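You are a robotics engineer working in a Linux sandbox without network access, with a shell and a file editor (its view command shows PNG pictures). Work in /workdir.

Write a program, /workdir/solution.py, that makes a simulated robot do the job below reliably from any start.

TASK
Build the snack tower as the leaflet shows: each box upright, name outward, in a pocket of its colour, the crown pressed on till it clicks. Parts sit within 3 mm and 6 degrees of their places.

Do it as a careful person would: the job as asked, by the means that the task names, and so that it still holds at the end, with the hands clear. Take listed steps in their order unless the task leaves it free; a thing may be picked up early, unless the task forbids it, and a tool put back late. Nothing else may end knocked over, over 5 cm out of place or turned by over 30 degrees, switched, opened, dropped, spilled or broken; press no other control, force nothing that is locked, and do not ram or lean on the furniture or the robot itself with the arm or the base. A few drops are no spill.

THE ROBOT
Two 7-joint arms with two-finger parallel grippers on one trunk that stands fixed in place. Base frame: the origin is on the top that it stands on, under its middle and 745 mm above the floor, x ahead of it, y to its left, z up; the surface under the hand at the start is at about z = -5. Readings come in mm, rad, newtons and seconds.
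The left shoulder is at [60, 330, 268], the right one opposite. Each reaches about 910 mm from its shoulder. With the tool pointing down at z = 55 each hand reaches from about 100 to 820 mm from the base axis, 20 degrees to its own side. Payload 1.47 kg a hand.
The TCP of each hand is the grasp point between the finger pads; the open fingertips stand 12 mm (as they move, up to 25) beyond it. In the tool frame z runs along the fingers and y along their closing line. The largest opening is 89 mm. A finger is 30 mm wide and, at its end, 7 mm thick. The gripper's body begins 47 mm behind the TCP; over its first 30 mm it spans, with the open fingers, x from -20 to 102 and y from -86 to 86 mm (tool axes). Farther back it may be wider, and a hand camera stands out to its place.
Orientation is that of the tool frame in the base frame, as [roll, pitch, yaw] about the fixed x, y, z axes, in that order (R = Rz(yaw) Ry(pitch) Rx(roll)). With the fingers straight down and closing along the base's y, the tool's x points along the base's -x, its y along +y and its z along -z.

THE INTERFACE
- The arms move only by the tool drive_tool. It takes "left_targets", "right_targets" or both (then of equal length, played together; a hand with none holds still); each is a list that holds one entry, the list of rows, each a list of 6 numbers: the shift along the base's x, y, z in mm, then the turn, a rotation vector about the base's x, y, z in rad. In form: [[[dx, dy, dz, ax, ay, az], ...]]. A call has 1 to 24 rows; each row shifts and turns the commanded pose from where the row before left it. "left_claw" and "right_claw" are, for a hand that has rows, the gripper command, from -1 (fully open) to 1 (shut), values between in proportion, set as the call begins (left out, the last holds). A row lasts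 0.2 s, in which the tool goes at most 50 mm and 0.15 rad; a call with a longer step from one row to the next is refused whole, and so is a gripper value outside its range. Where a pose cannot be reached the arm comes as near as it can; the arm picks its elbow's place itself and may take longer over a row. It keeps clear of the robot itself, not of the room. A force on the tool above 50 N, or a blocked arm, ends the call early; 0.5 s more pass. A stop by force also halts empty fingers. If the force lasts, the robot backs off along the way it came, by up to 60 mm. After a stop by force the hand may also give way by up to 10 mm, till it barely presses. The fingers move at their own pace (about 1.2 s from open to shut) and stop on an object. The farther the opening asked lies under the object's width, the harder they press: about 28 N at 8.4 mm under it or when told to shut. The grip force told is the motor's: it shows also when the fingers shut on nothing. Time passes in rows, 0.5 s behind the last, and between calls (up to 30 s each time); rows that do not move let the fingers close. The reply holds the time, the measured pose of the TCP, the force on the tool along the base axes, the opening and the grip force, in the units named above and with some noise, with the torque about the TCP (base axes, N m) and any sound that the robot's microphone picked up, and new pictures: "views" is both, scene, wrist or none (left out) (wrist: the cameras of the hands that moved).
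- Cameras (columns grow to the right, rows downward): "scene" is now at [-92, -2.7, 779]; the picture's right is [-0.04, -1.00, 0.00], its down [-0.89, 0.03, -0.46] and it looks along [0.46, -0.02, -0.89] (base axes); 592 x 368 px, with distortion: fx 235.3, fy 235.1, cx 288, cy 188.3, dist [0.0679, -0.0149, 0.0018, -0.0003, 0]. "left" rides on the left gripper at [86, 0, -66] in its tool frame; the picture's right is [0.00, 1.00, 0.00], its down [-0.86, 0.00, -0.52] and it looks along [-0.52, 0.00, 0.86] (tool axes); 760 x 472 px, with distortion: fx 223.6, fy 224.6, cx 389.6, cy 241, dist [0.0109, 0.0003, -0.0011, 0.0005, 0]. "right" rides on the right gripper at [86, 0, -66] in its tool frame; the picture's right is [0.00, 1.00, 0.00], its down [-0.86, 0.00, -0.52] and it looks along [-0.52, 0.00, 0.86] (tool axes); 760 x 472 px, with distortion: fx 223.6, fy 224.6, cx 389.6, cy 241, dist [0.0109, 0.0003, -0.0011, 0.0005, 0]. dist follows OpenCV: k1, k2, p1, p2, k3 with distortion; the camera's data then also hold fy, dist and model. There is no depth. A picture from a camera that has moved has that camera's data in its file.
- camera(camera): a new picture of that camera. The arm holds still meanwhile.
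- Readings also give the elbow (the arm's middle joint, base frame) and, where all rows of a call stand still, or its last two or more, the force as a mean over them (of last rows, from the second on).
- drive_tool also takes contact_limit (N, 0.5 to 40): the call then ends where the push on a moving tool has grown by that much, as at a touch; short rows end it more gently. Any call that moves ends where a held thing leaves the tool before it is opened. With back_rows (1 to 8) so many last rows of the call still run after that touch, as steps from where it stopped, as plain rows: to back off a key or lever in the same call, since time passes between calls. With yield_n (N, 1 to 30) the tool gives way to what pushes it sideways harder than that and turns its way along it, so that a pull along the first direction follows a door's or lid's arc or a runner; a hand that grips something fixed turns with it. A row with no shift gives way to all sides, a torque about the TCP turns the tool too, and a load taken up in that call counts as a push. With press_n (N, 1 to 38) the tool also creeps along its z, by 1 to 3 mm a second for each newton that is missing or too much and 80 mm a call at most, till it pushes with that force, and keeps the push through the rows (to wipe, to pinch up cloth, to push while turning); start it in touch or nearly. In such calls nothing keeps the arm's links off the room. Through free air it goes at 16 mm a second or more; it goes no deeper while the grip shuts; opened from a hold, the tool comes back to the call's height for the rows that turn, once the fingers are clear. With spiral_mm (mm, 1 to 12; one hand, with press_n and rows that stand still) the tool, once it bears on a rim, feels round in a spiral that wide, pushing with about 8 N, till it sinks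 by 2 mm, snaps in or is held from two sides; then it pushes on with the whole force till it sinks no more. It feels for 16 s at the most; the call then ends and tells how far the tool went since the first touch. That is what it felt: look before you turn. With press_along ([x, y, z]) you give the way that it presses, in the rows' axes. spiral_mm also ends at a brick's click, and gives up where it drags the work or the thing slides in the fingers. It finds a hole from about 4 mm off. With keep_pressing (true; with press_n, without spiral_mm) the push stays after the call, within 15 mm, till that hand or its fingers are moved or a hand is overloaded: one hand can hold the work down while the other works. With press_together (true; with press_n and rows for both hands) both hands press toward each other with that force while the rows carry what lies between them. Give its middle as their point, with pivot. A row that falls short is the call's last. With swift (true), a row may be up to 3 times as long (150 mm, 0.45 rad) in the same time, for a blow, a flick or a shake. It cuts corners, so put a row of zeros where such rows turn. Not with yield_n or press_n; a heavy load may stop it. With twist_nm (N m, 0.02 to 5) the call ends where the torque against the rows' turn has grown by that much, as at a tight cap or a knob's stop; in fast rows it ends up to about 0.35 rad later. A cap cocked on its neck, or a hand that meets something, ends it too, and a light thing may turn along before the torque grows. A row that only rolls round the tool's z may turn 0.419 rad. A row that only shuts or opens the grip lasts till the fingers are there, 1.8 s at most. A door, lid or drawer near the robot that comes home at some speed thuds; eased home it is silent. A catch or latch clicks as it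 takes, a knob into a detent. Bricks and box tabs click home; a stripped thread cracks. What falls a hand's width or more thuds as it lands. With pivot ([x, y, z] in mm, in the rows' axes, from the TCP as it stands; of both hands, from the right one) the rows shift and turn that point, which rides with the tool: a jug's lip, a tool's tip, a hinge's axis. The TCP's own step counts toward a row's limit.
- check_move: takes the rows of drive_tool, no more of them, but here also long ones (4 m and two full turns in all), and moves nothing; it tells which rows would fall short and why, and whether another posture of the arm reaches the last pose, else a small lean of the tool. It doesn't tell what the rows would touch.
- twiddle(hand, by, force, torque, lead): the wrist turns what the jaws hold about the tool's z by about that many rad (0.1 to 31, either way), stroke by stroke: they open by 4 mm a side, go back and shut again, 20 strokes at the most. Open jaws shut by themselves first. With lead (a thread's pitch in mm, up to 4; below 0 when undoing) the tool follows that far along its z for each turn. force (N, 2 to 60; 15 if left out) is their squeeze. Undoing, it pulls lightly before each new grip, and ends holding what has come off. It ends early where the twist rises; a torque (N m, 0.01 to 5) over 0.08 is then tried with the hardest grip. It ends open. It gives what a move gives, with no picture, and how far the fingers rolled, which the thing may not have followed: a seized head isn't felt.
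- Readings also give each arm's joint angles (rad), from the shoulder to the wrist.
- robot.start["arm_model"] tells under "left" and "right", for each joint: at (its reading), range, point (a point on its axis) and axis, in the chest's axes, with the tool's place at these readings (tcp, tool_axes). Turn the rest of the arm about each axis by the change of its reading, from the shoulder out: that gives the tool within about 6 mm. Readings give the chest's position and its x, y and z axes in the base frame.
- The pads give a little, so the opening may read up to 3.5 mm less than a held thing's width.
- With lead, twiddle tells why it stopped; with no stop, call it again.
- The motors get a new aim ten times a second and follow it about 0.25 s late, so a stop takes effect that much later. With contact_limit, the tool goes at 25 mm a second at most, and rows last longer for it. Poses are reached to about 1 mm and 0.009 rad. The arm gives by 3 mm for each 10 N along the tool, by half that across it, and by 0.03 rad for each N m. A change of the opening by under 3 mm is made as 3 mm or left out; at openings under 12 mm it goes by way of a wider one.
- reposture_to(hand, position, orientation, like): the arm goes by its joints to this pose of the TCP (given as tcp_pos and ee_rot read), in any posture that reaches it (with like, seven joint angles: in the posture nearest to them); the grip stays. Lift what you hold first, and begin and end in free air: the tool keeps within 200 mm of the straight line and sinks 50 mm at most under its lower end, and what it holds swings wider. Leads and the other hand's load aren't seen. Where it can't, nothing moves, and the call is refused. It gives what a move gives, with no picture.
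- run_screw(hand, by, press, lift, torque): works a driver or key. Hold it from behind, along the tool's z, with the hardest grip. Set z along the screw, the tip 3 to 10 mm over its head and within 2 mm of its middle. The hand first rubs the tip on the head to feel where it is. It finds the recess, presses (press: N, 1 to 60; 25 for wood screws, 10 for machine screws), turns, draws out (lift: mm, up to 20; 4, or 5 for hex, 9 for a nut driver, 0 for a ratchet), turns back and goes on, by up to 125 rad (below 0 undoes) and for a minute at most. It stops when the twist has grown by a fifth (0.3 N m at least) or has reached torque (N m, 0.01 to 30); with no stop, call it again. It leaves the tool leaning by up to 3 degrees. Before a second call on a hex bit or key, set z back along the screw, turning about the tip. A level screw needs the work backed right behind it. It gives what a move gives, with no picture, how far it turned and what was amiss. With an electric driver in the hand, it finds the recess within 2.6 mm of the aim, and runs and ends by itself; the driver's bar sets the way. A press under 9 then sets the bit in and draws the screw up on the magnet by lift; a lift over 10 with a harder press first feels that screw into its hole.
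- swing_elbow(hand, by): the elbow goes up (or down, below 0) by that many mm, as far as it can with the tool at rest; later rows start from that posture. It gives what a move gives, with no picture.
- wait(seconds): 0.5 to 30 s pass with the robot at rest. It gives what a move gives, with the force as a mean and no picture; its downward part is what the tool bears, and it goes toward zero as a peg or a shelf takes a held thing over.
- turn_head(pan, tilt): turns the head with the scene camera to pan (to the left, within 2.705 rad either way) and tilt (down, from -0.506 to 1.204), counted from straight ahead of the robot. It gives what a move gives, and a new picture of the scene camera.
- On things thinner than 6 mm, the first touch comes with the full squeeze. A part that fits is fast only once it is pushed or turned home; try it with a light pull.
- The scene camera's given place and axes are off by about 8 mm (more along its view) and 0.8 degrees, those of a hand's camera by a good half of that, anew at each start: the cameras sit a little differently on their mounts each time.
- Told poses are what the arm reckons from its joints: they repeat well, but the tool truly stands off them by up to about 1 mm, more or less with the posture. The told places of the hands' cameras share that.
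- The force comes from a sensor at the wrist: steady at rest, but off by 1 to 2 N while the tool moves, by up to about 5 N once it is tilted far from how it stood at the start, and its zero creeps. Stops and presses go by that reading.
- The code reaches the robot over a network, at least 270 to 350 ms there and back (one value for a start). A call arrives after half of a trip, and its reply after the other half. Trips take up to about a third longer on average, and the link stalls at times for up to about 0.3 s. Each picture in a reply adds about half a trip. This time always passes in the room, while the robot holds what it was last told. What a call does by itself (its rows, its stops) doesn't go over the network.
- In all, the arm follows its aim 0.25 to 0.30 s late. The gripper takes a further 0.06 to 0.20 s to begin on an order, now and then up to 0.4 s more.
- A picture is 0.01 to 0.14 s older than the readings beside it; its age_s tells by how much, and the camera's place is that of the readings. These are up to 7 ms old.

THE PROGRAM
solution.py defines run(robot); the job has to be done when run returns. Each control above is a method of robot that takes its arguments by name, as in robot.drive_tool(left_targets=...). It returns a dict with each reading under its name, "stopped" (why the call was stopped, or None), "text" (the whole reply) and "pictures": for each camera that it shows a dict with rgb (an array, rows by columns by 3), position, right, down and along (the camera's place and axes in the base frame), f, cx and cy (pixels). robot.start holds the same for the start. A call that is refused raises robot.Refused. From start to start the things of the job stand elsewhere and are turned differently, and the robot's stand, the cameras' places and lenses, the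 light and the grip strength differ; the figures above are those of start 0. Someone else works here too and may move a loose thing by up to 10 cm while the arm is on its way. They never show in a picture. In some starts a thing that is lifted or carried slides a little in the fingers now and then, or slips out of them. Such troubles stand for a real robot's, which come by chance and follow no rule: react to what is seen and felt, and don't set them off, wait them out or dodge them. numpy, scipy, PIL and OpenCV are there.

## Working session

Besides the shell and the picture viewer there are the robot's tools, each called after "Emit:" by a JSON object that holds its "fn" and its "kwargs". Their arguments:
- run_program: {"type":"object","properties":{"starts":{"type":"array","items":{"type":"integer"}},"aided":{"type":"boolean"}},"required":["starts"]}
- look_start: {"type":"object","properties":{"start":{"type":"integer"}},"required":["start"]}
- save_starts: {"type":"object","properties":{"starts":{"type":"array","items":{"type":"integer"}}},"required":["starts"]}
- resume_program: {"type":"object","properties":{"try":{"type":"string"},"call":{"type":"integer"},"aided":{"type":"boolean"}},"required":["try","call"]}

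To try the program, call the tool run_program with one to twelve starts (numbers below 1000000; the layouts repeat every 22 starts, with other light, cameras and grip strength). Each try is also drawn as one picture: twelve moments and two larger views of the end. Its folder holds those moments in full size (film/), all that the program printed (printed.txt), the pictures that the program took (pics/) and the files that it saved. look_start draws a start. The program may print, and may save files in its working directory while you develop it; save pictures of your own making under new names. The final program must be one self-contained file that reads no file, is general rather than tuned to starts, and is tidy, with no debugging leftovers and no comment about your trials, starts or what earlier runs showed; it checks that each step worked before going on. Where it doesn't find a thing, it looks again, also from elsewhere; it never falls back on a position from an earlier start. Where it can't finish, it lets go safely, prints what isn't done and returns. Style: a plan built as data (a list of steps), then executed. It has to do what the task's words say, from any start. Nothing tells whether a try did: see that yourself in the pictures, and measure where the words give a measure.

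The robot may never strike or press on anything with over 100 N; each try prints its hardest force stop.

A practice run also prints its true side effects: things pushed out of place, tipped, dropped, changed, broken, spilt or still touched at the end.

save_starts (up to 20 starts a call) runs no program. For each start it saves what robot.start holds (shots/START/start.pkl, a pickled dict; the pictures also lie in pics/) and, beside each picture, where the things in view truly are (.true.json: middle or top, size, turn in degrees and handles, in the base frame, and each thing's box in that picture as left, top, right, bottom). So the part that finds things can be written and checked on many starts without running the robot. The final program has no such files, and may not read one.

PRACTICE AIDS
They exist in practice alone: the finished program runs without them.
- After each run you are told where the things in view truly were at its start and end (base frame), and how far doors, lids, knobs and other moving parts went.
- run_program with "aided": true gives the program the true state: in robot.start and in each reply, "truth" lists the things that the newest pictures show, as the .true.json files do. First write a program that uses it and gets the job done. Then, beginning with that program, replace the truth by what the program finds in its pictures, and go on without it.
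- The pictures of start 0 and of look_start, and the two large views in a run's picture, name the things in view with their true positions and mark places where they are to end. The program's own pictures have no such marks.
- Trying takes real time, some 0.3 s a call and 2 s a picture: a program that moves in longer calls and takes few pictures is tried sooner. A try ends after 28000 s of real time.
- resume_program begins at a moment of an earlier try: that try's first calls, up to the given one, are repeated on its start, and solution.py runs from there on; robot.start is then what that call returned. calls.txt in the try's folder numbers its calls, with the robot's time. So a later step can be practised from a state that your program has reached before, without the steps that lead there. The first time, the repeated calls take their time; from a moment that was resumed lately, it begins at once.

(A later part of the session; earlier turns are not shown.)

Emit:
{"fn": "run_program", "kwargs": {"starts": [12,13,14,15,16,17,18,19,20,21], "aided": true}}

```text
start 12: the program ran to its end; ended at 40 s after 16 calls; force stops 0; side effects: none; picture: runs/012_start12/film.png
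truly, at the start (base frame, mm): tower base middle [296.0, -307.0, 10.0], turned -87.0 degrees; tower drum middle [484.0, -147.0, 43.0], turned -22.0 degrees; upper tier middle [505.0, -460.0, 36.0], turned -88.0 degrees; wafer snack box middle [458.0, -338.0, 32.0], turned -178.0 degrees; cracker snack box middle [168.0, -172.0, 32.0], turned -2.0 degrees; wafer snack box middle [145.0, -245.0, 32.0], turned 11.0 degrees; cracker snack box middle [433.0, 102.0, 32.0], turned 173.0 degrees; wafer snack box middle [256.0, -56.0, 32.0], turned -13.0 degrees; cracker snack box middle [513.0, -288.0, 32.0], turned -115.0 degrees; wafer snack box middle [357.0, -62.0, 32.0], turned 99.0 degrees; cracker snack box middle [95.0, -36.0, 32.0], turned -138.0 degrees; coconut snack box middle [291.0, 22.0, 26.0], turned -146.0 degrees; coconut snack box middle [95.0, -198.0, 26.0], turned 116.0 degrees; coconut snack box middle [360.0, -134.0, 26.0], turned 104.0 degrees; coconut snack box middle [301.0, -130.0, 26.0], turned 177.0 degrees; large ribbon hoop middle [286.0, -516.0, 14.0], turned 87.0 degrees
truly, at the end (base frame, mm): tower base middle [296.0, -307.0, 10.0], turned -87.0 degrees; tower drum middle [484.0, -147.0, 43.0], turned -22.0 degrees; upper tier middle [505.0, -460.0, 36.0], turned -88.0 degrees; wafer snack box middle [458.0, -338.0, 32.0], turned -178.0 degrees; cracker snack box middle [168.0, -172.0, 32.0], turned -2.0 degrees; wafer snack box middle [145.0, -245.0, 32.0], turned 11.0 degrees; cracker snack box middle [433.0, 102.0, 32.0], turned 173.0 degrees; wafer snack box middle [256.0, -56.0, 32.0], turned -13.0 degrees; cracker snack box middle [513.0, -288.0, 32.0], turned -115.0 degrees; wafer snack box middle [357.0, -62.0, 32.0],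 turned 99.0 degrees; cracker snack box middle [95.0, -36.0, 32.0], turned -138.0 degrees; coconut snack box middle [291.0, 22.0, 26.0], turned -146.0 degrees; coconut snack box middle [95.0, -198.0, 26.0], turned 116.0 degrees; coconut snack box middle [360.0, -134.0, 26.0], turned 104.0 degrees; coconut snack box middle [301.0, -130.0, 26.0], turned 177.0 degrees; large ribbon hoop middle [286.0, -516.0, 14.0], turned 87.0 degrees

start 13: the program ran to its end; ended at 44 s after 16 calls; force stops 0; side effects: none; picture: runs/012_start13/film.png
truly, at the start (base frame, mm): tower base middle [342.0, -83.0, 15.0], turned -92.0 degrees; tower drum middle [423.0, 197.0, 47.0], turned -21.0 degrees; upper tier middle [475.0, -290.0, 41.0], turned -89.0 degrees; wafer snack box middle [534.0, -88.0, 37.0], turned -72.0 degrees; cracker snack box middle [314.0, 208.0, 37.0], turned -10.0 degrees; wafer snack box middle [210.0, -28.0, 37.0], turned 65.0 degrees; cracker snack box middle [526.0, 108.0, 37.0], turned -176.0 degrees; wafer snack box middle [96.0, 128.0, 37.0], turned 170.0 degrees; cracker snack box middle [260.0, 105.0, 37.0], turned -160.0 degrees; wafer snack box middle [344.0, 93.0, 37.0], turned 25.0 degrees; cracker snack box middle [195.0, 151.0, 37.0], turned -79.0 degrees; coconut snack box middle [233.0, 212.0, 31.0], turned -17.0 degrees; coconut snack box middle [402.0, 88.0, 31.0], turned 117.0 degrees; coconut snack box middle [439.0, 271.0, 31.0], turned -70.0 degrees; coconut snack box middle [551.0, 247.0, 31.0], turned 114.0 degrees; large ribbon hoop middle [248.0, -325.0, 19.0], turned -79.0 degrees
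truly, at the end (base frame, mm): tower base middle [342.0, -83.0, 15.0], turned -92.0 degrees; tower drum middle [423.0, 197.0, 47.0], turned -21.0 degrees; upper tier middle [475.0, -290.0, 41.0], turned -89.0 degrees; wafer snack box middle [534.0, -88.0, 37.0], turned -72.0 degrees; cracker snack box middle [314.0, 208.0, 37.0], turned -10.0 degrees; wafer snack box middle [210.0, -28.0, 37.0], turned 65.0 degrees; cracker snack box middle [526.0, 108.0, 37.0], turned -176.0 degrees; wafer snack box middle [96.0, 128.0, 37.0], turned 170.0 degrees; cracker snack box middle [260.0, 105.0, 37.0], turned -160.0 degrees; wafer snack box middle [344.0, 93.0, 37.0], turned 25.0 degrees; cracker snack box middle [195.0, 151.0, 37.0], turned -79.0 degrees; coconut snack box middle [233.0, 212.0, 31.0], turned -17.0 degrees; coconut snack box middle [402.0, 88.0, 31.0], turned 117.0 degrees; coconut snack box middle [439.0, 271.0, 31.0], turned -70.0 degrees; coconut snack box middle [551.0, 247.0, 31.0], turned 114.0 degrees; large ribbon hoop middle [248.0, -325.0, 19.0], turned -79.0 degrees

start 14: the program ran to its end; ended at 41 s after 16 calls; force stops 0; side effects: none; picture: runs/012_start14/film.png
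truly, at the start (base frame, mm): tower base middle [298.0, -273.0, 7.0], turned -100.0 degrees; tower drum middle [422.0, 49.0, 39.0], turned 113.0 degrees; upper tier middle [439.0, -486.0, 33.0], turned -96.0 degrees; wafer snack box middle [463.0, -234.0, 29.0], turned -100.0 degrees; cracker snack box middle [303.0, -129.0, 29.0], turned -25.0 degrees; wafer snack box middle [340.0, -44.0, 29.0], turned -123.0 degrees; cracker snack box middle [79.0, -184.0, 29.0], turned 67.0 degrees; wafer snack box middle [117.0, 43.0, 29.0], turned 60.0 degrees; cracker snack box middle [243.0, 82.0, 29.0], turned -11.0 degrees; wafer snack box middle [171.0, 124.0, 29.0], turned -11.0 degrees; cracker snack box middle [146.0, -64.0, 29.0], turned 122.0 degrees; coconut snack box middle [210.0, 29.0, 23.0], turned 158.0 degrees; coconut snack box middle [165.0, -152.0, 23.0], turned -84.0 degrees; coconut snack box middle [346.0, 78.0, 23.0], turned 8.0 degrees; coconut snack box middle [397.0, -110.0, 23.0], turned 6.0 degrees; large ribbon hoop middle [211.0, -523.0, 11.0], turned -121.0 degrees
truly, at the end (base frame, mm): tower base middle [298.0, -273.0, 7.0], turned -100.0 degrees; tower drum middle [422.0, 49.0, 39.0], turned 113.0 degrees; upper tier middle [439.0, -486.0, 33.0], turned -96.0 degrees; wafer snack box middle [463.0, -234.0, 29.0], turned -100.0 degrees; cracker snack box middle [303.0, -129.0, 29.0], turned -25.0 degrees; wafer snack box middle [340.0, -44.0, 29.0], turned -123.0 degrees; cracker snack box middle [79.0, -184.0, 29.0], turned 67.0 degrees; wafer snack box middle [117.0, 43.0, 29.0], turned 60.0 degrees; cracker snack box middle [243.0, 82.0, 29.0], turned -11.0 degrees; wafer snack box middle [171.0, 124.0, 29.0], turned -11.0 degrees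; cracker snack box middle [146.0, -64.0, 29.0], turned 122.0 degrees; coconut snack box middle [210.0, 29.0, 23.0], turned 158.0 degrees; coconut snack box middle [165.0, -152.0, 23.0], turned -84.0 degrees; coconut snack box middle [346.0, 78.0, 23.0], turned 8.0 degrees; coconut snack box middle [397.0, -110.0, 23.0], turned 6.0 degrees; large ribbon hoop middle [211.0, -523.0, 11.0], turned -121.0 degrees

start 15: the program ran to its end; ended at 44 s after 16 calls; force stops 0; side effects: none; picture: runs/012_start15/film.png
truly, at the start (base frame, mm): tower base middle [329.0, -87.0, 6.0], turned -78.0 degrees; tower drum middle [498.0, 59.0, 39.0], turned -72.0 degrees; upper tier middle [520.0, -247.0, 32.0], turned -84.0 degrees; wafer snack box middle [401.0, -221.0, 28.0], turned 163.0 degrees; cracker snack box middle [426.0, 288.0, 28.0], turned 119.0 degrees; wafer snack box middle [309.0, 87.0, 28.0], turned 122.0 degrees; cracker snack box middle [267.0, 181.0, 28.0], turned 68.0 degrees; wafer snack box middle [522.0, -20.0, 28.0], turned 7.0 degrees; cracker snack box middle [76.0, 182.0, 28.0], turned -15.0 degrees; wafer snack box middle [474.0, -95.0, 28.0], turned -171.0 degrees; cracker snack box middle [545.0, -94.0, 28.0], turned 54.0 degrees; coconut snack box middle [315.0, 224.0, 22.0], turned -62.0 degrees; coconut snack box middle [129.0, 40.0, 22.0], turned 135.0 degrees; coconut snack box middle [388.0, 152.0, 22.0], turned -134.0 degrees; coconut snack box middle [397.0, 66.0, 22.0], turned 157.0 degrees; large ribbon hoop middle [230.0, -329.0, 10.0], turned 94.0 degrees
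truly, at the end (base frame, mm): tower base middle [329.0, -87.0, 6.0], turned -78.0 degrees; tower drum middle [498.0, 59.0, 39.0], turned -72.0 degrees; upper tier middle [520.0, -247.0, 32.0], turned -84.0 degrees; wafer snack box middle [401.0, -221.0, 28.0], turned 163.0 degrees; cracker snack box middle [426.0, 288.0, 28.0], turned 119.0 degrees; wafer snack box middle [309.0, 87.0, 28.0], turned 122.0 degrees; cracker snack box middle [267.0, 181.0, 28.0], turned 68.0 degrees; wafer snack box middle [522.0, -20.0, 28.0], turned 7.0 degrees; cracker snack box middle [76.0, 182.0, 28.0], turned -15.0 degrees; wafer snack box middle [474.0, -95.0, 28.0], turned -171.0 degrees; cracker snack box middle [545.0, -94.0, 28.0], turned 54.0 degrees; coconut snack box middle [315.0, 224.0, 22.0], turned -62.0 degrees; coconut snack box middle [129.0, 40.0, 22.0], turned 135.0 degrees; coconut snack box middle [388.0, 152.0, 22.0], turned -134.0 degrees; coconut snack box middle [397.0, 66.0, 22.0], turned 157.0 degrees; large ribbon hoop middle [230.0, -329.0, 10.0], turned 94.0 degrees

start 16: the program ran to its end; ended at 46 s after 16 calls; force stops 0; side effects: none; picture: runs/012_start16/film.png
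truly, at the start (base frame, mm): tower base middle [298.0, -111.0, 11.0], turned -87.0 degrees; tower drum middle [443.0, 14.0, 44.0], turned -81.0 degrees; upper tier middle [475.0, -284.0, 37.0], turned -82.0 degrees; wafer snack box middle [77.0, -85.0, 34.0], turned -16.0 degrees; cracker snack box middle [366.0, 248.0, 34.0], turned 96.0 degrees; wafer snack box middle [262.0, 161.0, 34.0], turned 70.0 degrees; cracker snack box middle [429.0, 142.0, 34.0], turned 84.0 degrees; wafer snack box middle [436.0, 205.0, 34.0], turned -148.0 degrees; cracker snack box middle [262.0, 88.0, 34.0], turned 110.0 degrees; wafer snack box middle [467.0, -153.0, 34.0], turned -16.0 degrees; cracker snack box middle [203.0, 88.0, 34.0], turned 168.0 degrees; coconut snack box middle [298.0, 243.0, 27.0], turned 110.0 degrees; coconut snack box middle [358.0, 52.0, 27.0], turned -55.0 degrees; coconut snack box middle [161.0, -155.0, 27.0], turned -16.0 degrees; coconut snack box middle [606.0, 191.0, 27.0], turned -9.0 degrees; large ribbon hoop middle [289.0, -331.0, 15.0], turned -83.0 degrees
truly, at the end (base frame, mm): tower base middle [298.0, -111.0, 11.0], turned -87.0 degrees; tower drum middle [443.0, 14.0, 44.0], turned -81.0 degrees; upper tier middle [475.0, -284.0, 37.0], turned -82.0 degrees; wafer snack box middle [77.0, -85.0, 34.0], turned -16.0 degrees; cracker snack box middle [366.0, 248.0, 34.0], turned 96.0 degrees; wafer snack box middle [262.0, 161.0, 34.0], turned 70.0 degrees; cracker snack box middle [429.0, 142.0, 34.0], turned 84.0 degrees; wafer snack box middle [436.0, 205.0, 34.0], turned -148.0 degrees; cracker snack box middle [262.0, 88.0, 34.0], turned 110.0 degrees; wafer snack box middle [467.0, -153.0, 34.0], turned -16.0 degrees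; cracker snack box middle [203.0, 88.0, 34.0], turned 168.0 degrees; coconut snack box middle [298.0, 243.0, 27.0], turned 110.0 degrees; coconut snack box middle [358.0, 52.0, 27.0], turned -55.0 degrees; coconut snack box middle [161.0, -155.0, 27.0], turned -16.0 degrees; coconut snack box middle [606.0, 191.0, 27.0], turned -9.0 degrees; large ribbon hoop middle [289.0, -331.0, 15.0], turned -83.0 degrees

start 17: the program ran to its end; ended at 41 s after 16 calls; force stops 0; side effects: none; picture: runs/012_start17/film.png
truly, at the start (base frame, mm): tower base middle [318.0, -302.0, 9.0], turned 107.0 degrees; tower drum middle [496.0, -271.0, 42.0], turned 2.0 degrees; upper tier middle [573.0, -414.0, 35.0], turned -75.0 degrees; wafer snack box middle [477.0, -145.0, 31.0], turned -121.0 degrees; cracker snack box middle [416.0, -84.0, 31.0], turned -89.0 degrees; wafer snack box middle [286.0, -16.0, 31.0], turned -51.0 degrees; cracker snack box middle [91.0, 75.0, 31.0], turned 171.0 degrees; wafer snack box middle [242.0, 36.0, 31.0], turned 44.0 degrees; cracker snack box middle [470.0, -44.0, 31.0], turned 67.0 degrees; wafer snack box middle [68.0, -103.0, 31.0], turned -122.0 degrees; cracker snack box middle [531.0, -196.0, 31.0], turned 19.0 degrees; coconut snack box middle [142.0, -187.0, 25.0], turned -103.0 degrees; coconut snack box middle [262.0, -108.0, 25.0], turned 80.0 degrees; coconut snack box middle [543.0, -121.0, 25.0], turned -139.0 degrees; coconut snack box middle [329.0, -121.0, 25.0], turned -90.0 degrees; large ribbon hoop middle [405.0, -530.0, 13.0], turned -78.0 degrees
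truly, at the end (base frame, mm): tower base middle [318.0, -302.0, 9.0], turned 107.0 degrees; tower drum middle [496.0, -271.0, 42.0], turned 2.0 degrees; upper tier middle [573.0, -414.0, 35.0], turned -75.0 degrees; wafer snack box middle [477.0, -145.0, 31.0], turned -121.0 degrees; cracker snack box middle [416.0, -84.0, 31.0], turned -89.0 degrees; wafer snack box middle [286.0, -16.0, 31.0], turned -51.0 degrees; cracker snack box middle [91.0, 75.0, 31.0], turned 171.0 degrees; wafer snack box middle [242.0, 36.0, 31.0], turned 44.0 degrees; cracker snack box middle [470.0, -44.0, 31.0], turned 67.0 degrees; wafer snack box middle [68.0, -103.0, 31.0], turned -122.0 degrees; cracker snack box middle [531.0, -196.0, 31.0], turned 19.0 degrees; coconut snack box middle [142.0, -187.0, 25.0], turned -103.0 degrees; coconut snack box middle [262.0, -108.0, 25.0], turned 80.0 degrees; coconut snack box middle [543.0, -121.0, 25.0], turned -139.0 degrees; coconut snack box middle [329.0, -121.0, 25.0], turned -90.0 degrees; large ribbon hoop middle [405.0, -530.0, 13.0], turned -78.0 degrees

start 18: the program ran to its end; ended at 42 s after 16 calls; force stops 0; side effects: none; picture: runs/012_start18/film.png
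truly, at the start (base frame, mm): tower base middle [242.0, -159.0, 12.0], turned -105.0 degrees; tower drum middle [453.0, -59.0, 45.0], turned 99.0 degrees; upper tier middle [423.0, -369.0, 38.0], turned -102.0 degrees; wafer snack box middle [255.0, 166.0, 35.0], turned -128.0 degrees; cracker snack box middle [365.0, 211.0, 35.0], turned -149.0 degrees; wafer snack box middle [293.0, 12.0, 35.0], turned 157.0 degrees; cracker snack box middle [478.0, 201.0, 35.0], turned 97.0 degrees; wafer snack box middle [396.0, 66.0, 35.0], turned 64.0 degrees; cracker snack box middle [473.0, -132.0, 35.0], turned 172.0 degrees; wafer snack box middle [109.0, 19.0, 35.0], turned -173.0 degrees; cracker snack box middle [353.0, 115.0, 35.0], turned 100.0 degrees; coconut snack box middle [211.0, 35.0, 28.0], turned 115.0 degrees; coconut snack box middle [239.0, 111.0, 28.0], turned 172.0 degrees; coconut snack box middle [492.0, 114.0, 28.0], turned -4.0 degrees; coconut snack box middle [170.0, -14.0, 28.0], turned -12.0 degrees; large ribbon hoop middle [239.0, -375.0, 16.0], turned -99.0 degrees
truly, at the end (base frame, mm): tower base middle [242.0, -159.0, 12.0], turned -105.0 degrees; tower drum middle [453.0, -59.0, 45.0], turned 99.0 degrees; upper tier middle [423.0, -369.0, 38.0], turned -102.0 degrees; wafer snack box middle [255.0, 166.0, 35.0], turned -128.0 degrees; cracker snack box middle [365.0, 211.0, 35.0], turned -149.0 degrees; wafer snack box middle [293.0, 12.0, 35.0], turned 157.0 degrees; cracker snack box middle [478.0, 201.0, 35.0], turned 97.0 degrees; wafer snack box middle [396.0, 66.0, 35.0], turned 64.0 degrees; cracker snack box middle [473.0, -132.0, 35.0], turned 172.0 degrees; wafer snack box middle [109.0, 19.0, 35.0], turned -173.0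 degrees; cracker snack box middle [353.0, 115.0, 35.0], turned 100.0 degrees; coconut snack box middle [211.0, 35.0, 28.0], turned 115.0 degrees; coconut snack box middle [239.0, 111.0, 28.0], turned 172.0 degrees; coconut snack box middle [492.0, 114.0, 28.0], turned -4.0 degrees; coconut snack box middle [170.0, -14.0, 28.0], turned -12.0 degrees; large ribbon hoop middle [239.0, -375.0, 16.0], turned -99.0 degrees

start 19: the program ran to its end; ended at 43 s after 16 calls; force stops 0; side effects: none; picture: runs/012_start19/film.png
truly, at the start (base frame, mm): tower base middle [335.0, -1.0, 13.0], turned -82.0 degrees; tower drum middle [504.0, 128.0, 45.0], turned 3.0 degrees; upper tier middle [522.0, -189.0, 38.0], turned -87.0 degrees; wafer snack box middle [136.0, 71.0, 35.0], turned 82.0 degrees; cracker snack box middle [380.0, 166.0, 35.0], turned -104.0 degrees; wafer snack box middle [225.0, 225.0, 35.0], turned -100.0 degrees; cracker snack box middle [85.0, 148.0, 35.0], turned 20.0 degrees; wafer snack box middle [409.0, 295.0, 35.0], turned 171.0 degrees; cracker snack box middle [169.0, -48.0, 35.0], turned -78.0 degrees; wafer snack box middle [257.0, 145.0, 35.0], turned 137.0 degrees; cracker snack box middle [305.0, 319.0, 35.0], turned -3.0 degrees; coconut snack box middle [237.0, 301.0, 28.0], turned 106.0 degrees; coconut snack box middle [426.0, 366.0, 28.0], turned 131.0 degrees; coconut snack box middle [524.0, 22.0, 28.0], turned -127.0 degrees; coconut snack box middle [278.0, 219.0, 28.0], turned 54.0 degrees; large ribbon hoop middle [304.0, -245.0, 16.0], turned -86.0 degrees
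truly, at the end (base frame, mm): tower base middle [335.0, -1.0, 13.0], turned -82.0 degrees; tower drum middle [504.0, 128.0, 45.0], turned 3.0 degrees; upper tier middle [522.0, -189.0, 38.0], turned -87.0 degrees; wafer snack box middle [136.0, 71.0, 35.0], turned 82.0 degrees; cracker snack box middle [380.0, 166.0, 35.0], turned -104.0 degrees; wafer snack box middle [225.0, 225.0, 35.0], turned -100.0 degrees; cracker snack box middle [85.0, 148.0, 35.0], turned 20.0 degrees; wafer snack box middle [409.0, 295.0, 35.0], turned 171.0 degrees; cracker snack box middle [169.0, -48.0, 35.0], turned -78.0 degrees; wafer snack box middle [257.0, 145.0, 35.0], turned 137.0 degrees; cracker snack box middle [305.0, 319.0, 35.0], turned -3.0 degrees; coconut snack box middle [237.0, 301.0, 28.0], turned 106.0 degrees; coconut snack box middle [426.0, 366.0, 28.0], turned 131.0 degrees; coconut snack box middle [524.0, 22.0, 28.0], turned -127.0 degrees; coconut snack box middle [278.0, 219.0, 28.0], turned 54.0 degrees; large ribbon hoop middle [304.0, -245.0, 16.0], turned -86.0 degrees

start 20: the program ran to its end; ended at 42 s after 16 calls; force stops 0; side effects: none; picture: runs/012_start20/film.png
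truly, at the start (base frame, mm): tower base middle [285.0, 70.0, 9.0], turned -78.0 degrees; tower drum middle [445.0, 207.0, 41.0], turned -144.0 degrees; upper tier middle [494.0, -120.0, 34.0], turned -78.0 degrees; wafer snack box middle [120.0, -22.0, 31.0], turned 59.0 degrees; cracker snack box middle [182.0, 259.0, 31.0], turned -35.0 degrees; wafer snack box middle [200.0, 319.0, 31.0], turned 9.0 degrees; cracker snack box middle [-10.0, 227.0, 31.0], turned -164.0 degrees; wafer snack box middle [439.0, 8.0, 31.0], turned -179.0 degrees; cracker snack box middle [469.0, 113.0, 31.0], turned -72.0 degrees; wafer snack box middle [91.0, 54.0, 31.0], turned 4.0 degrees; cracker snack box middle [337.0, 273.0, 31.0], turned -91.0 degrees; coconut snack box middle [41.0, 188.0, 24.0], turned 143.0 degrees; coconut snack box middle [156.0, 187.0, 24.0], turned 17.0 degrees; coconut snack box middle [432.0, 61.0, 24.0], turned 117.0 degrees; large ribbon hoop middle [236.0, -186.0, 12.0], turned -16.0 degrees; small ribbon hoop middle [538.0, -258.0, 8.0], turned -74.0 degrees
truly, at the end (base frame, mm): tower base middle [285.0, 70.0, 9.0], turned -78.0 degrees; tower drum middle [445.0, 207.0, 41.0], turned -144.0 degrees; upper tier middle [494.0, -120.0, 34.0], turned -78.0 degrees; wafer snack box middle [120.0, -22.0, 31.0], turned 59.0 degrees; cracker snack box middle [182.0, 259.0, 31.0], turned -35.0 degrees; wafer snack box middle [200.0, 319.0, 31.0], turned 9.0 degrees; cracker snack box middle [-10.0, 227.0, 31.0], turned -164.0 degrees; wafer snack box middle [439.0, 8.0, 31.0], turned -179.0 degrees; cracker snack box middle [469.0, 113.0, 31.0], turned -72.0 degrees; wafer snack box middle [91.0, 54.0, 31.0], turned 4.0 degrees; cracker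 snack box middle [337.0, 273.0, 31.0], turned -91.0 degrees; coconut snack box middle [41.0, 188.0, 24.0], turned 143.0 degrees; coconut snack box middle [156.0, 187.0, 24.0], turned 17.0 degrees; coconut snack box middle [432.0, 61.0, 24.0], turned 117.0 degrees; large ribbon hoop middle [236.0, -186.0, 12.0], turned -16.0 degrees; small ribbon hoop middle [538.0, -258.0, 8.0], turned -74.0 degrees

start 21: the program ran to its end; ended at 44 s after 16 calls; force stops 0; side effects: none; picture: runs/012_start21/film.png
truly, at the start (base frame, mm): tower base middle [332.0, -25.0, 12.0], turned -83.0 degrees; tower drum middle [309.0, 151.0, 45.0], turned 61.0 degrees; upper tier middle [482.0, -203.0, 38.0], turned -79.0 degrees; wafer snack box middle [99.0, 12.0, 34.0], turned -5.0 degrees; cracker snack box middle [447.0, 149.0, 34.0], turned 178.0 degrees; wafer snack box middle [379.0, 321.0, 34.0], turned -100.0 degrees; cracker snack box middle [268.0, 234.0, 34.0], turned -86.0 degrees; wafer snack box middle [466.0, -10.0, 34.0], turned 118.0 degrees; cracker snack box middle [193.0, 30.0, 34.0], turned 102.0 degrees; wafer snack box middle [473.0, 73.0, 34.0], turned 98.0 degrees; cracker snack box middle [58.0, 134.0, 34.0], turned -166.0 degrees; coconut snack box middle [236.0, 152.0, 28.0], turned 106.0 degrees; coconut snack box middle [382.0, 259.0, 28.0], turned 27.0 degrees; coconut snack box middle [481.0, 342.0, 28.0], turned -63.0 degrees; coconut snack box middle [313.0, 353.0, 28.0], turned -5.0 degrees; large ribbon hoop middle [241.0, -278.0, 16.0], turned -141.0 degrees
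truly, at the end (base frame, mm): tower base middle [332.0, -25.0, 12.0], turned -83.0 degrees; tower drum middle [309.0, 151.0, 45.0], turned 61.0 degrees; upper tier middle [482.0, -203.0, 38.0], turned -79.0 degrees; wafer snack box middle [99.0, 12.0, 34.0], turned -5.0 degrees; cracker snack box middle [447.0, 149.0, 34.0], turned 178.0 degrees; wafer snack box middle [379.0, 321.0, 34.0], turned -100.0 degrees; cracker snack box middle [268.0, 234.0, 34.0], turned -86.0 degrees; wafer snack box middle [466.0, -10.0, 34.0], turned 118.0 degrees; cracker snack box middle [193.0, 30.0, 34.0], turned 102.0 degrees; wafer snack box middle [473.0, 73.0, 34.0], turned 98.0 degrees; cracker snack box middle [58.0, 134.0, 34.0], turned -166.0 degrees; coconut snack box middle [236.0, 152.0, 28.0], turned 106.0 degrees; coconut snack box middle [382.0, 259.0, 28.0], turned 27.0 degrees; coconut snack box middle [481.0, 342.0, 28.0], turned -63.0 degrees; coconut snack box middle [313.0, 353.0, 28.0], turned -5.0 degrees; large ribbon hoop middle [241.0, -278.0, 16.0], turned -141.0 degrees
```

```bash
cd /workdir && ls -la . dev runs src && wc -l dev/*.py
```

```text
.:
total 44
drwxr-xr-x  8 agent agent 4096 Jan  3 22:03 .
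drwxr-xr-x 22 root  root  4096 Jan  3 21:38 ..
drwxr-xr-x  2 agent agent 4096 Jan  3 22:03 dev
drwxr-xr-x  2 agent agent 4096 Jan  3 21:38 pics
drwxr-xr-x 31 agent agent 4096 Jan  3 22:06 runs
drwxr-xr-x 24 agent agent 4096 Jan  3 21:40 shots
-rw-r--r--  1 agent agent 5668 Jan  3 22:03 solution.py
drwxr-xr-x  2 agent agent 4096 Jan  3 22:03 src
drwxr-xr-x  3 agent agent 4096 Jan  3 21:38 start0

dev:
total 52
drwxr-xr-x 2 agent agent 4096 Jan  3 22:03 .
drwxr-xr-x 8 agent agent 4096 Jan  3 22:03 ..
-rw-r--r-- 1 agent agent  386 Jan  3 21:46 c0.pkl
-rw-r--r-- 1 agent agent 1158 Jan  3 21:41 cam.py
-rw-r--r-- 1 agent agent 3443 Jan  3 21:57 ex.py
-rw-r--r-- 1 agent agent 1783 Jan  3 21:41 explib.py
-rw-r--r-- 1 agent agent 1285 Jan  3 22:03 ik0.py
-rw-r--r-- 1 agent agent 1597 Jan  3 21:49 kin.py
-rw-r--r-- 1 agent agent  904 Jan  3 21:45 m1.py
-rw-r--r-- 1 agent agent 1435 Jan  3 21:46 m2.py
-rw-r--r-- 1 agent agent 1936 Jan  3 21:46 m3.py
-rw-r--r-- 1 agent agent 3407 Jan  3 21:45 meas.py
-rw-r--r-- 1 agent agent  783 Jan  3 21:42 mont.py

runs:
total 124
drwxr-xr-x 31 agent agent 4096 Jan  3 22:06 .
drwxr-xr-x  8 agent agent 4096 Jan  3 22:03 ..
drwxr-xr-x  3 agent agent 4096 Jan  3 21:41 003_start3
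drwxr-xr-x  4 agent agent 4096 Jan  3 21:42 004_start0
drwxr-xr-x  4 agent agent 4096 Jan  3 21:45 005_start0
drwxr-xr-x  4 agent agent 4096 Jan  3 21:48 006_start7
drwxr-xr-x  4 agent agent 4096 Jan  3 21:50 007_start7
drwxr-xr-x  4 agent agent 4096 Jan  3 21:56 008_start0
drwxr-xr-x  4 agent agent 4096 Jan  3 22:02 009_start0
drwxr-xr-x  4 agent agent 4096 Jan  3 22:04 010_start7
drwxr-xr-x  4 agent agent 4096 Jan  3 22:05 011_start0
drwxr-xr-x  4 agent agent 4096 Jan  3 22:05 011_start1
drwxr-xr-x  4 agent agent 4096 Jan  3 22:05 011_start10
drwxr-xr-x  4 agent agent 4096 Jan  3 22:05 011_start11
drwxr-xr-x  4 agent agent 4096 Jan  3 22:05 011_start2
drwxr-xr-x  4 agent agent 4096 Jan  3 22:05 011_start3
drwxr-xr-x  4 agent agent 4096 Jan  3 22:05 011_start4
drwxr-xr-x  4 agent agent 4096 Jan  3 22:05 011_start5
drwxr-xr-x  4 agent agent 4096 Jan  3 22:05 011_start6
drwxr-xr-x  4 agent agent 4096 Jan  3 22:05 011_start8
drwxr-xr-x  4 agent agent 4096 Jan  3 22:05 011_start9
drwxr-xr-x  4 agent agent 4096 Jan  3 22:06 012_start12
drwxr-xr-x  4 agent agent 4096 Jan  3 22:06 012_start13
drwxr-xr-x  4 agent agent 4096 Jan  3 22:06 012_start14
drwxr-xr-x  4 agent agent 4096 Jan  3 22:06 012_start15
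drwxr-xr-x  4 agent agent 4096 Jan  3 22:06 012_start16
drwxr-xr-x  4 agent agent 4096 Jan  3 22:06 012_start17
drwxr-xr-x  4 agent agent 4096 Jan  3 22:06 012_start18
drwxr-xr-x  4 agent agent 4096 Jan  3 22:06 012_start19
drwxr-xr-x  4 agent agent 4096 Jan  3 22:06 012_start20
drwxr-xr-x  4 agent agent 4096 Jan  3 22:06 012_start21

src:
total 8
drwxr-xr-x 2 agent agent 4096 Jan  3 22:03 .
drwxr-xr-x 8 agent agent 4096 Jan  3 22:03 ..
   26 dev/cam.py
   61 dev/ex.py
   31 dev/explib.py
   26 dev/ik0.py
   28 dev/kin.py
   12 dev/m1.py
   22 dev/m2.py
   32 dev/m3.py
   62 dev/meas.py
   14 dev/mont.py
  314 total
```

```bash
cd /workdir/dev && cat cam.py meas.py mont.py ik0.py
```

```text
import numpy as np, cv2, json, pickle
def load(png):
    d=json.load(open(png[:-4]+'.json'))
    for k in ('position','right','down','along','dist'): d[k]=np.array(d[k],float)
    d['rgb']=cv2.imread(png)[:,:,::-1].copy()
    return d
def K(p): return np.array([[p['f'],0,p['cx']],[0,p['fy'],p['cy']],[0,0,1.]])
def Rm(p): return np.stack([p['right'],p['down'],p['along']],1)
def ray(p,uv):
    uv=np.asarray(uv,float).reshape(-1,1,2)
    n=cv2.undistortPoints(uv,K(p),p['dist']).reshape(-1,2)
    d=np.c_[n,np.ones(len(n))]@Rm(p).T
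    return d/np.linalg.norm(d,axis=1,keepdims=True)
def proj(p,X):
    X=(np.asarray(X,float).reshape(-1,3)-p['position'])@Rm(p)
    x,y=X[:,0]/X[:,2],X[:,1]/X[:,2]
    k1,k2,p1,p2,k3=p['dist']; r2=x*x+y*y; g=1+k1*r2+k2*r2*r2+k3*r2**3
    return np.stack([p['f']*(x*g+2*p1*x*y+p2*(r2+2*x*x))+p['cx'],p['fy']*(y*g+p1*(r2+2*y*y)+2*p2*x*y)+p['cy']],1)
def tri(obs):
    A=np.zeros((3,3));b=np.zeros(3)
    for p,uv in obs:
        d=ray(p,uv)[0];M=np.eye(3)-np.outer(d,d);A+=M;b+=M@p['position']
    return np.linalg.solve(A,b)
def onz(p,uv,z):
    d=ray(p,uv);t=(z-p['position'][2])/d[:,2]
    return p['position']+d*t[:,None]
from cam import *
from mont import mont
from scipy.spatial.transform import Rotation as Ro
from scipy.optimize import least_squares
np.set_printoptions(suppress=True,precision=2,linewidth=150)
def corr(p,c):
    q=dict(p);R=Rm(p);U,_,V=np.linalg.svd(R);R=U@V
    q['position']=p['position']+R@c[:3];R=R@Ro.from_rotvec(np.array(c[3:6])/100).as_matrix()
    q['right'],q['down'],q['along']=R.T
    if len(c)>6: q['f']=p['f']*(1+c[6]/100);q['fy']=p['fy']*(1+c[6]/100);q['cx']=p['cx']+c[7];q['cy']=p['cy']+c[8]
    return q
def seg(a,b,n=8):
    a,b=np.array(a,float),np.array(b,float);t=np.linspace(.15,.85,n)[:,None]
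    return a+(b-a)*t,np.tile((b-a)/np.linalg.norm(b-a),(n,1))
def circ(r,z,n=60):
    a=np.arange(n)*2*np.pi/n
    return np.c_[r*np.cos(a),r*np.sin(a),0*a+z],np.c_[-np.sin(a),np.cos(a),0*a]
def rect(cx,a,b,z,ang=0,n=6):
    R=Ro.from_euler('z',ang,degrees=True).as_matrix()
    c=np.array([[cx-a,-b,z],[cx+a,-b,z],[cx+a,b,z],[cx-a,b,z]])@R.T
    return cat([seg(c[i],c[(i+1)%4],n) for i in range(4)])
def cat(l): return tuple(np.concatenate(x) for x in zip(*l))
def place(PT,pose):
    R=Ro.from_euler('z',pose[3],degrees=True).as_matrix()
    return PT[0]@R.T+pose[:3],PT[1]@R.T
def search(p,P,T,w,sign=0):
    uv=proj(p,P);t=proj(p,P+T*.1)-uv;t/=np.linalg.norm(t,axis=1,keepdims=True);n=np.c_[-t[:,1],t[:,0]]
    s=np.arange(-w-1,w+1.01,.25)
    m=(uv[:,None]+s[None,:,None]*n[:,None]).astype(np.float32)
    im=p.setdefault('im',cv2.GaussianBlur(p['rgb'].astype(np.float32),(0,0),.6))
    pr=cv2.remap(im,m,None,cv2.INTER_CUBIC)
    g=pr[:,4:]-pr[:,:-4];s=s[2:-2]
    g=np.linalg.norm(g,axis=2) if sign==0 else sign*g.sum(2)/1.7
    k=g[:,1:-1].argmax(1)+1;i=np.arange(len(k));a,b,c=g[i,k-1],g[i,k],g[i,k+1]
    off=s[k]+.25*np.clip((a-c)/(2*(a-2*b+c)-1e-9),-1,1)
    ok=(b>8)&(b>=a)&(b>=c)&(uv[:,0]>5)&(uv[:,0]<755)&(uv[:,1]>5)&(uv[:,1]<430)&~((uv[:,1]>280)&(pr.max(2).min(1)<55))
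    return uv+off[:,None]*n,n,ok
def fit(views,model,x0,c0,freec=True,ws=(8,4,2,1.5,1.5),sign=0,freex=None):
    x=np.array(x0,float);c=np.array(c0,float);fx=np.arange(len(x)) if freex is None else np.array(freex)
    for w in ws:
        obs=[search(corr(v,c),*model(x,corr(v,c)),w,sign) for v in views]
        def un(z):
            xx=x.copy();xx[fx]=z[:len(fx)];return xx,(z[len(fx):] if freec else c)
        def res(z):
            xx,cc=un(z);o=[]
            for v,(m,n,ok) in zip(views,obs):
                q=corr(v,cc);o.append((((proj(q,model(xx,q)[0])-m)*n).sum(1))[ok])
            return np.concatenate(o+[0.01*(xx-x0)])
        r=least_squares(res,np.r_[x[fx],c] if freec else x[fx],loss='cauchy',f_scale=w/5)
        x,c=un(r.x)
    print('x',x,'c',c,'n',len(r.fun),'mad',np.median(abs(r.fun)).round(3))
    return x,c
def draw(v,P,r=None,S=600):
    uv=proj(v,P);ctr=(uv.max(0)+uv.min(0))/2;r=r or (uv.max(0)-uv.min(0)).max()/2+10;k=S/(2*r)
    M=np.array([[-k,0,S/2+k*ctr[0]],[0,-k,S/2+k*ctr[1]]])
    im=cv2.warpAffine(v['rgb'][:,:,::-1].copy(),M,(S,S),flags=cv2.INTER_CUBIC)
    for q in uv@M[:,:2].T+M[:,2]: cv2.circle(im,(int(round(q[0])),int(round(q[1]))),1,(255,255,0),-1)
    return im
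def ortho(v,o,ex,ey,w,h,k):
    U,V=np.meshgrid((np.arange(int(w*k))-w*k/2)/k,(h*k-np.arange(int(h*k)))/k)
    X=np.array(o)+U[...,None]*np.array(ex)+V[...,None]*np.array(ey)
    return cv2.remap(v['rgb'][:,:,::-1].copy(),proj(v,X).reshape(*U.shape,2).astype(np.float32),None,cv2.INTER_CUBIC)
import sys,cv2,numpy as np
def mont(files,out,cols=2,scale=1.0,flip=True,crop=None):
    ims=[]
    for f in files:
        im=cv2.imread(f) if isinstance(f,str) else f
        if crop: im=im[crop[1]:crop[3],crop[0]:crop[2]]
        if flip: im=im[::-1,::-1]
        im=cv2.resize(im,None,fx=scale,fy=scale,interpolation=cv2.INTER_CUBIC if scale>1 else cv2.INTER_AREA)
        if isinstance(f,str): cv2.putText(im,f.split('/')[-1][:-4],(3,14),0,0.5,(0,0,255),1)
        ims.append(im)
    h=max(i.shape[0] for i in ims);w=max(i.shape[1] for i in ims)
    ims=[cv2.copyMakeBorder(i,0,h-i.shape[0],0,w-i.shape[1],cv2.BORDER_CONSTANT) for i in ims]
    while len(ims)%cols: ims.append(ims[0]*0)
    cv2.imwrite(out,np.vstack([np.hstack(ims[i:i+cols]) for i in range(0,len(ims),cols)]))
def turn(axis, angle):
    angle = np.asarray(angle, float)
    i, j = (axis + 1) % 3, (axis + 2) % 3
    m = np.zeros(angle.shape + (3, 3))
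    m[..., axis, axis] = 1
    m[..., i, i] = m[..., j, j] = np.cos(angle)
    m[..., j, i] = np.sin(angle)
    m[..., i, j] = -m[..., j, i]
    return m
UPPER, FORE, WRIST = np.array([52.5, 0, 293]), np.array([-77.5, 0, 342.5]), np.array([-76, 0, 246.8])
def ik(side,p,R):
    S=np.array([60,330 if side=='left' else -330,268.])
    q7=np.linspace(-2.9,2.9,333)
    R6=R@turn(2,np.pi-q7);d=p-R6@WRIST-S
    a,b=np.linalg.norm(UPPER),np.linalg.norm(FORE)
    with np.errstate(invalid='ignore'):
        q4=np.arccos(((d*d).sum(1)-a*a-b*b)/(2*a*b))+np.arctan2(UPPER[0],UPPER[2])-np.arctan2(FORE[0],FORE[2])
        d4=turn(1,-q4)@UPPER+FORE;d6=np.einsum('nji,nj->ni',R6,d)
        q5=np.arcsin(-d6[:,1]/d4[:,0])
    q6=np.arctan2(d4[:,0]*np.cos(q5),d4[:,2])-np.arctan2(d6[:,0],d6[:,2]);q6=(q6+np.pi)%(2*np.pi)-np.pi
    R3=R6@turn(1,-q6)@turn(2,-q5)@turn(1,-q4)
    s=np.where(R3[:,2,0]>0,-1,1)
    q=np.c_[np.arctan2(s*R3[:,1,2],s*R3[:,0,2]),s*np.arccos(R3[:,2,2]),np.arctan2(s*R3[:,2,1],-s*R3[:,2,0]),q4,q5,q6,q7]
    c=q[:,2]**2+q[:,4]**2-(R3@UPPER)[:,2]/100
    q=q[np.nanargmin(c)]
    return q*([-1,1,-1,1,-1,1,-1] if side=='left' else 1)
```

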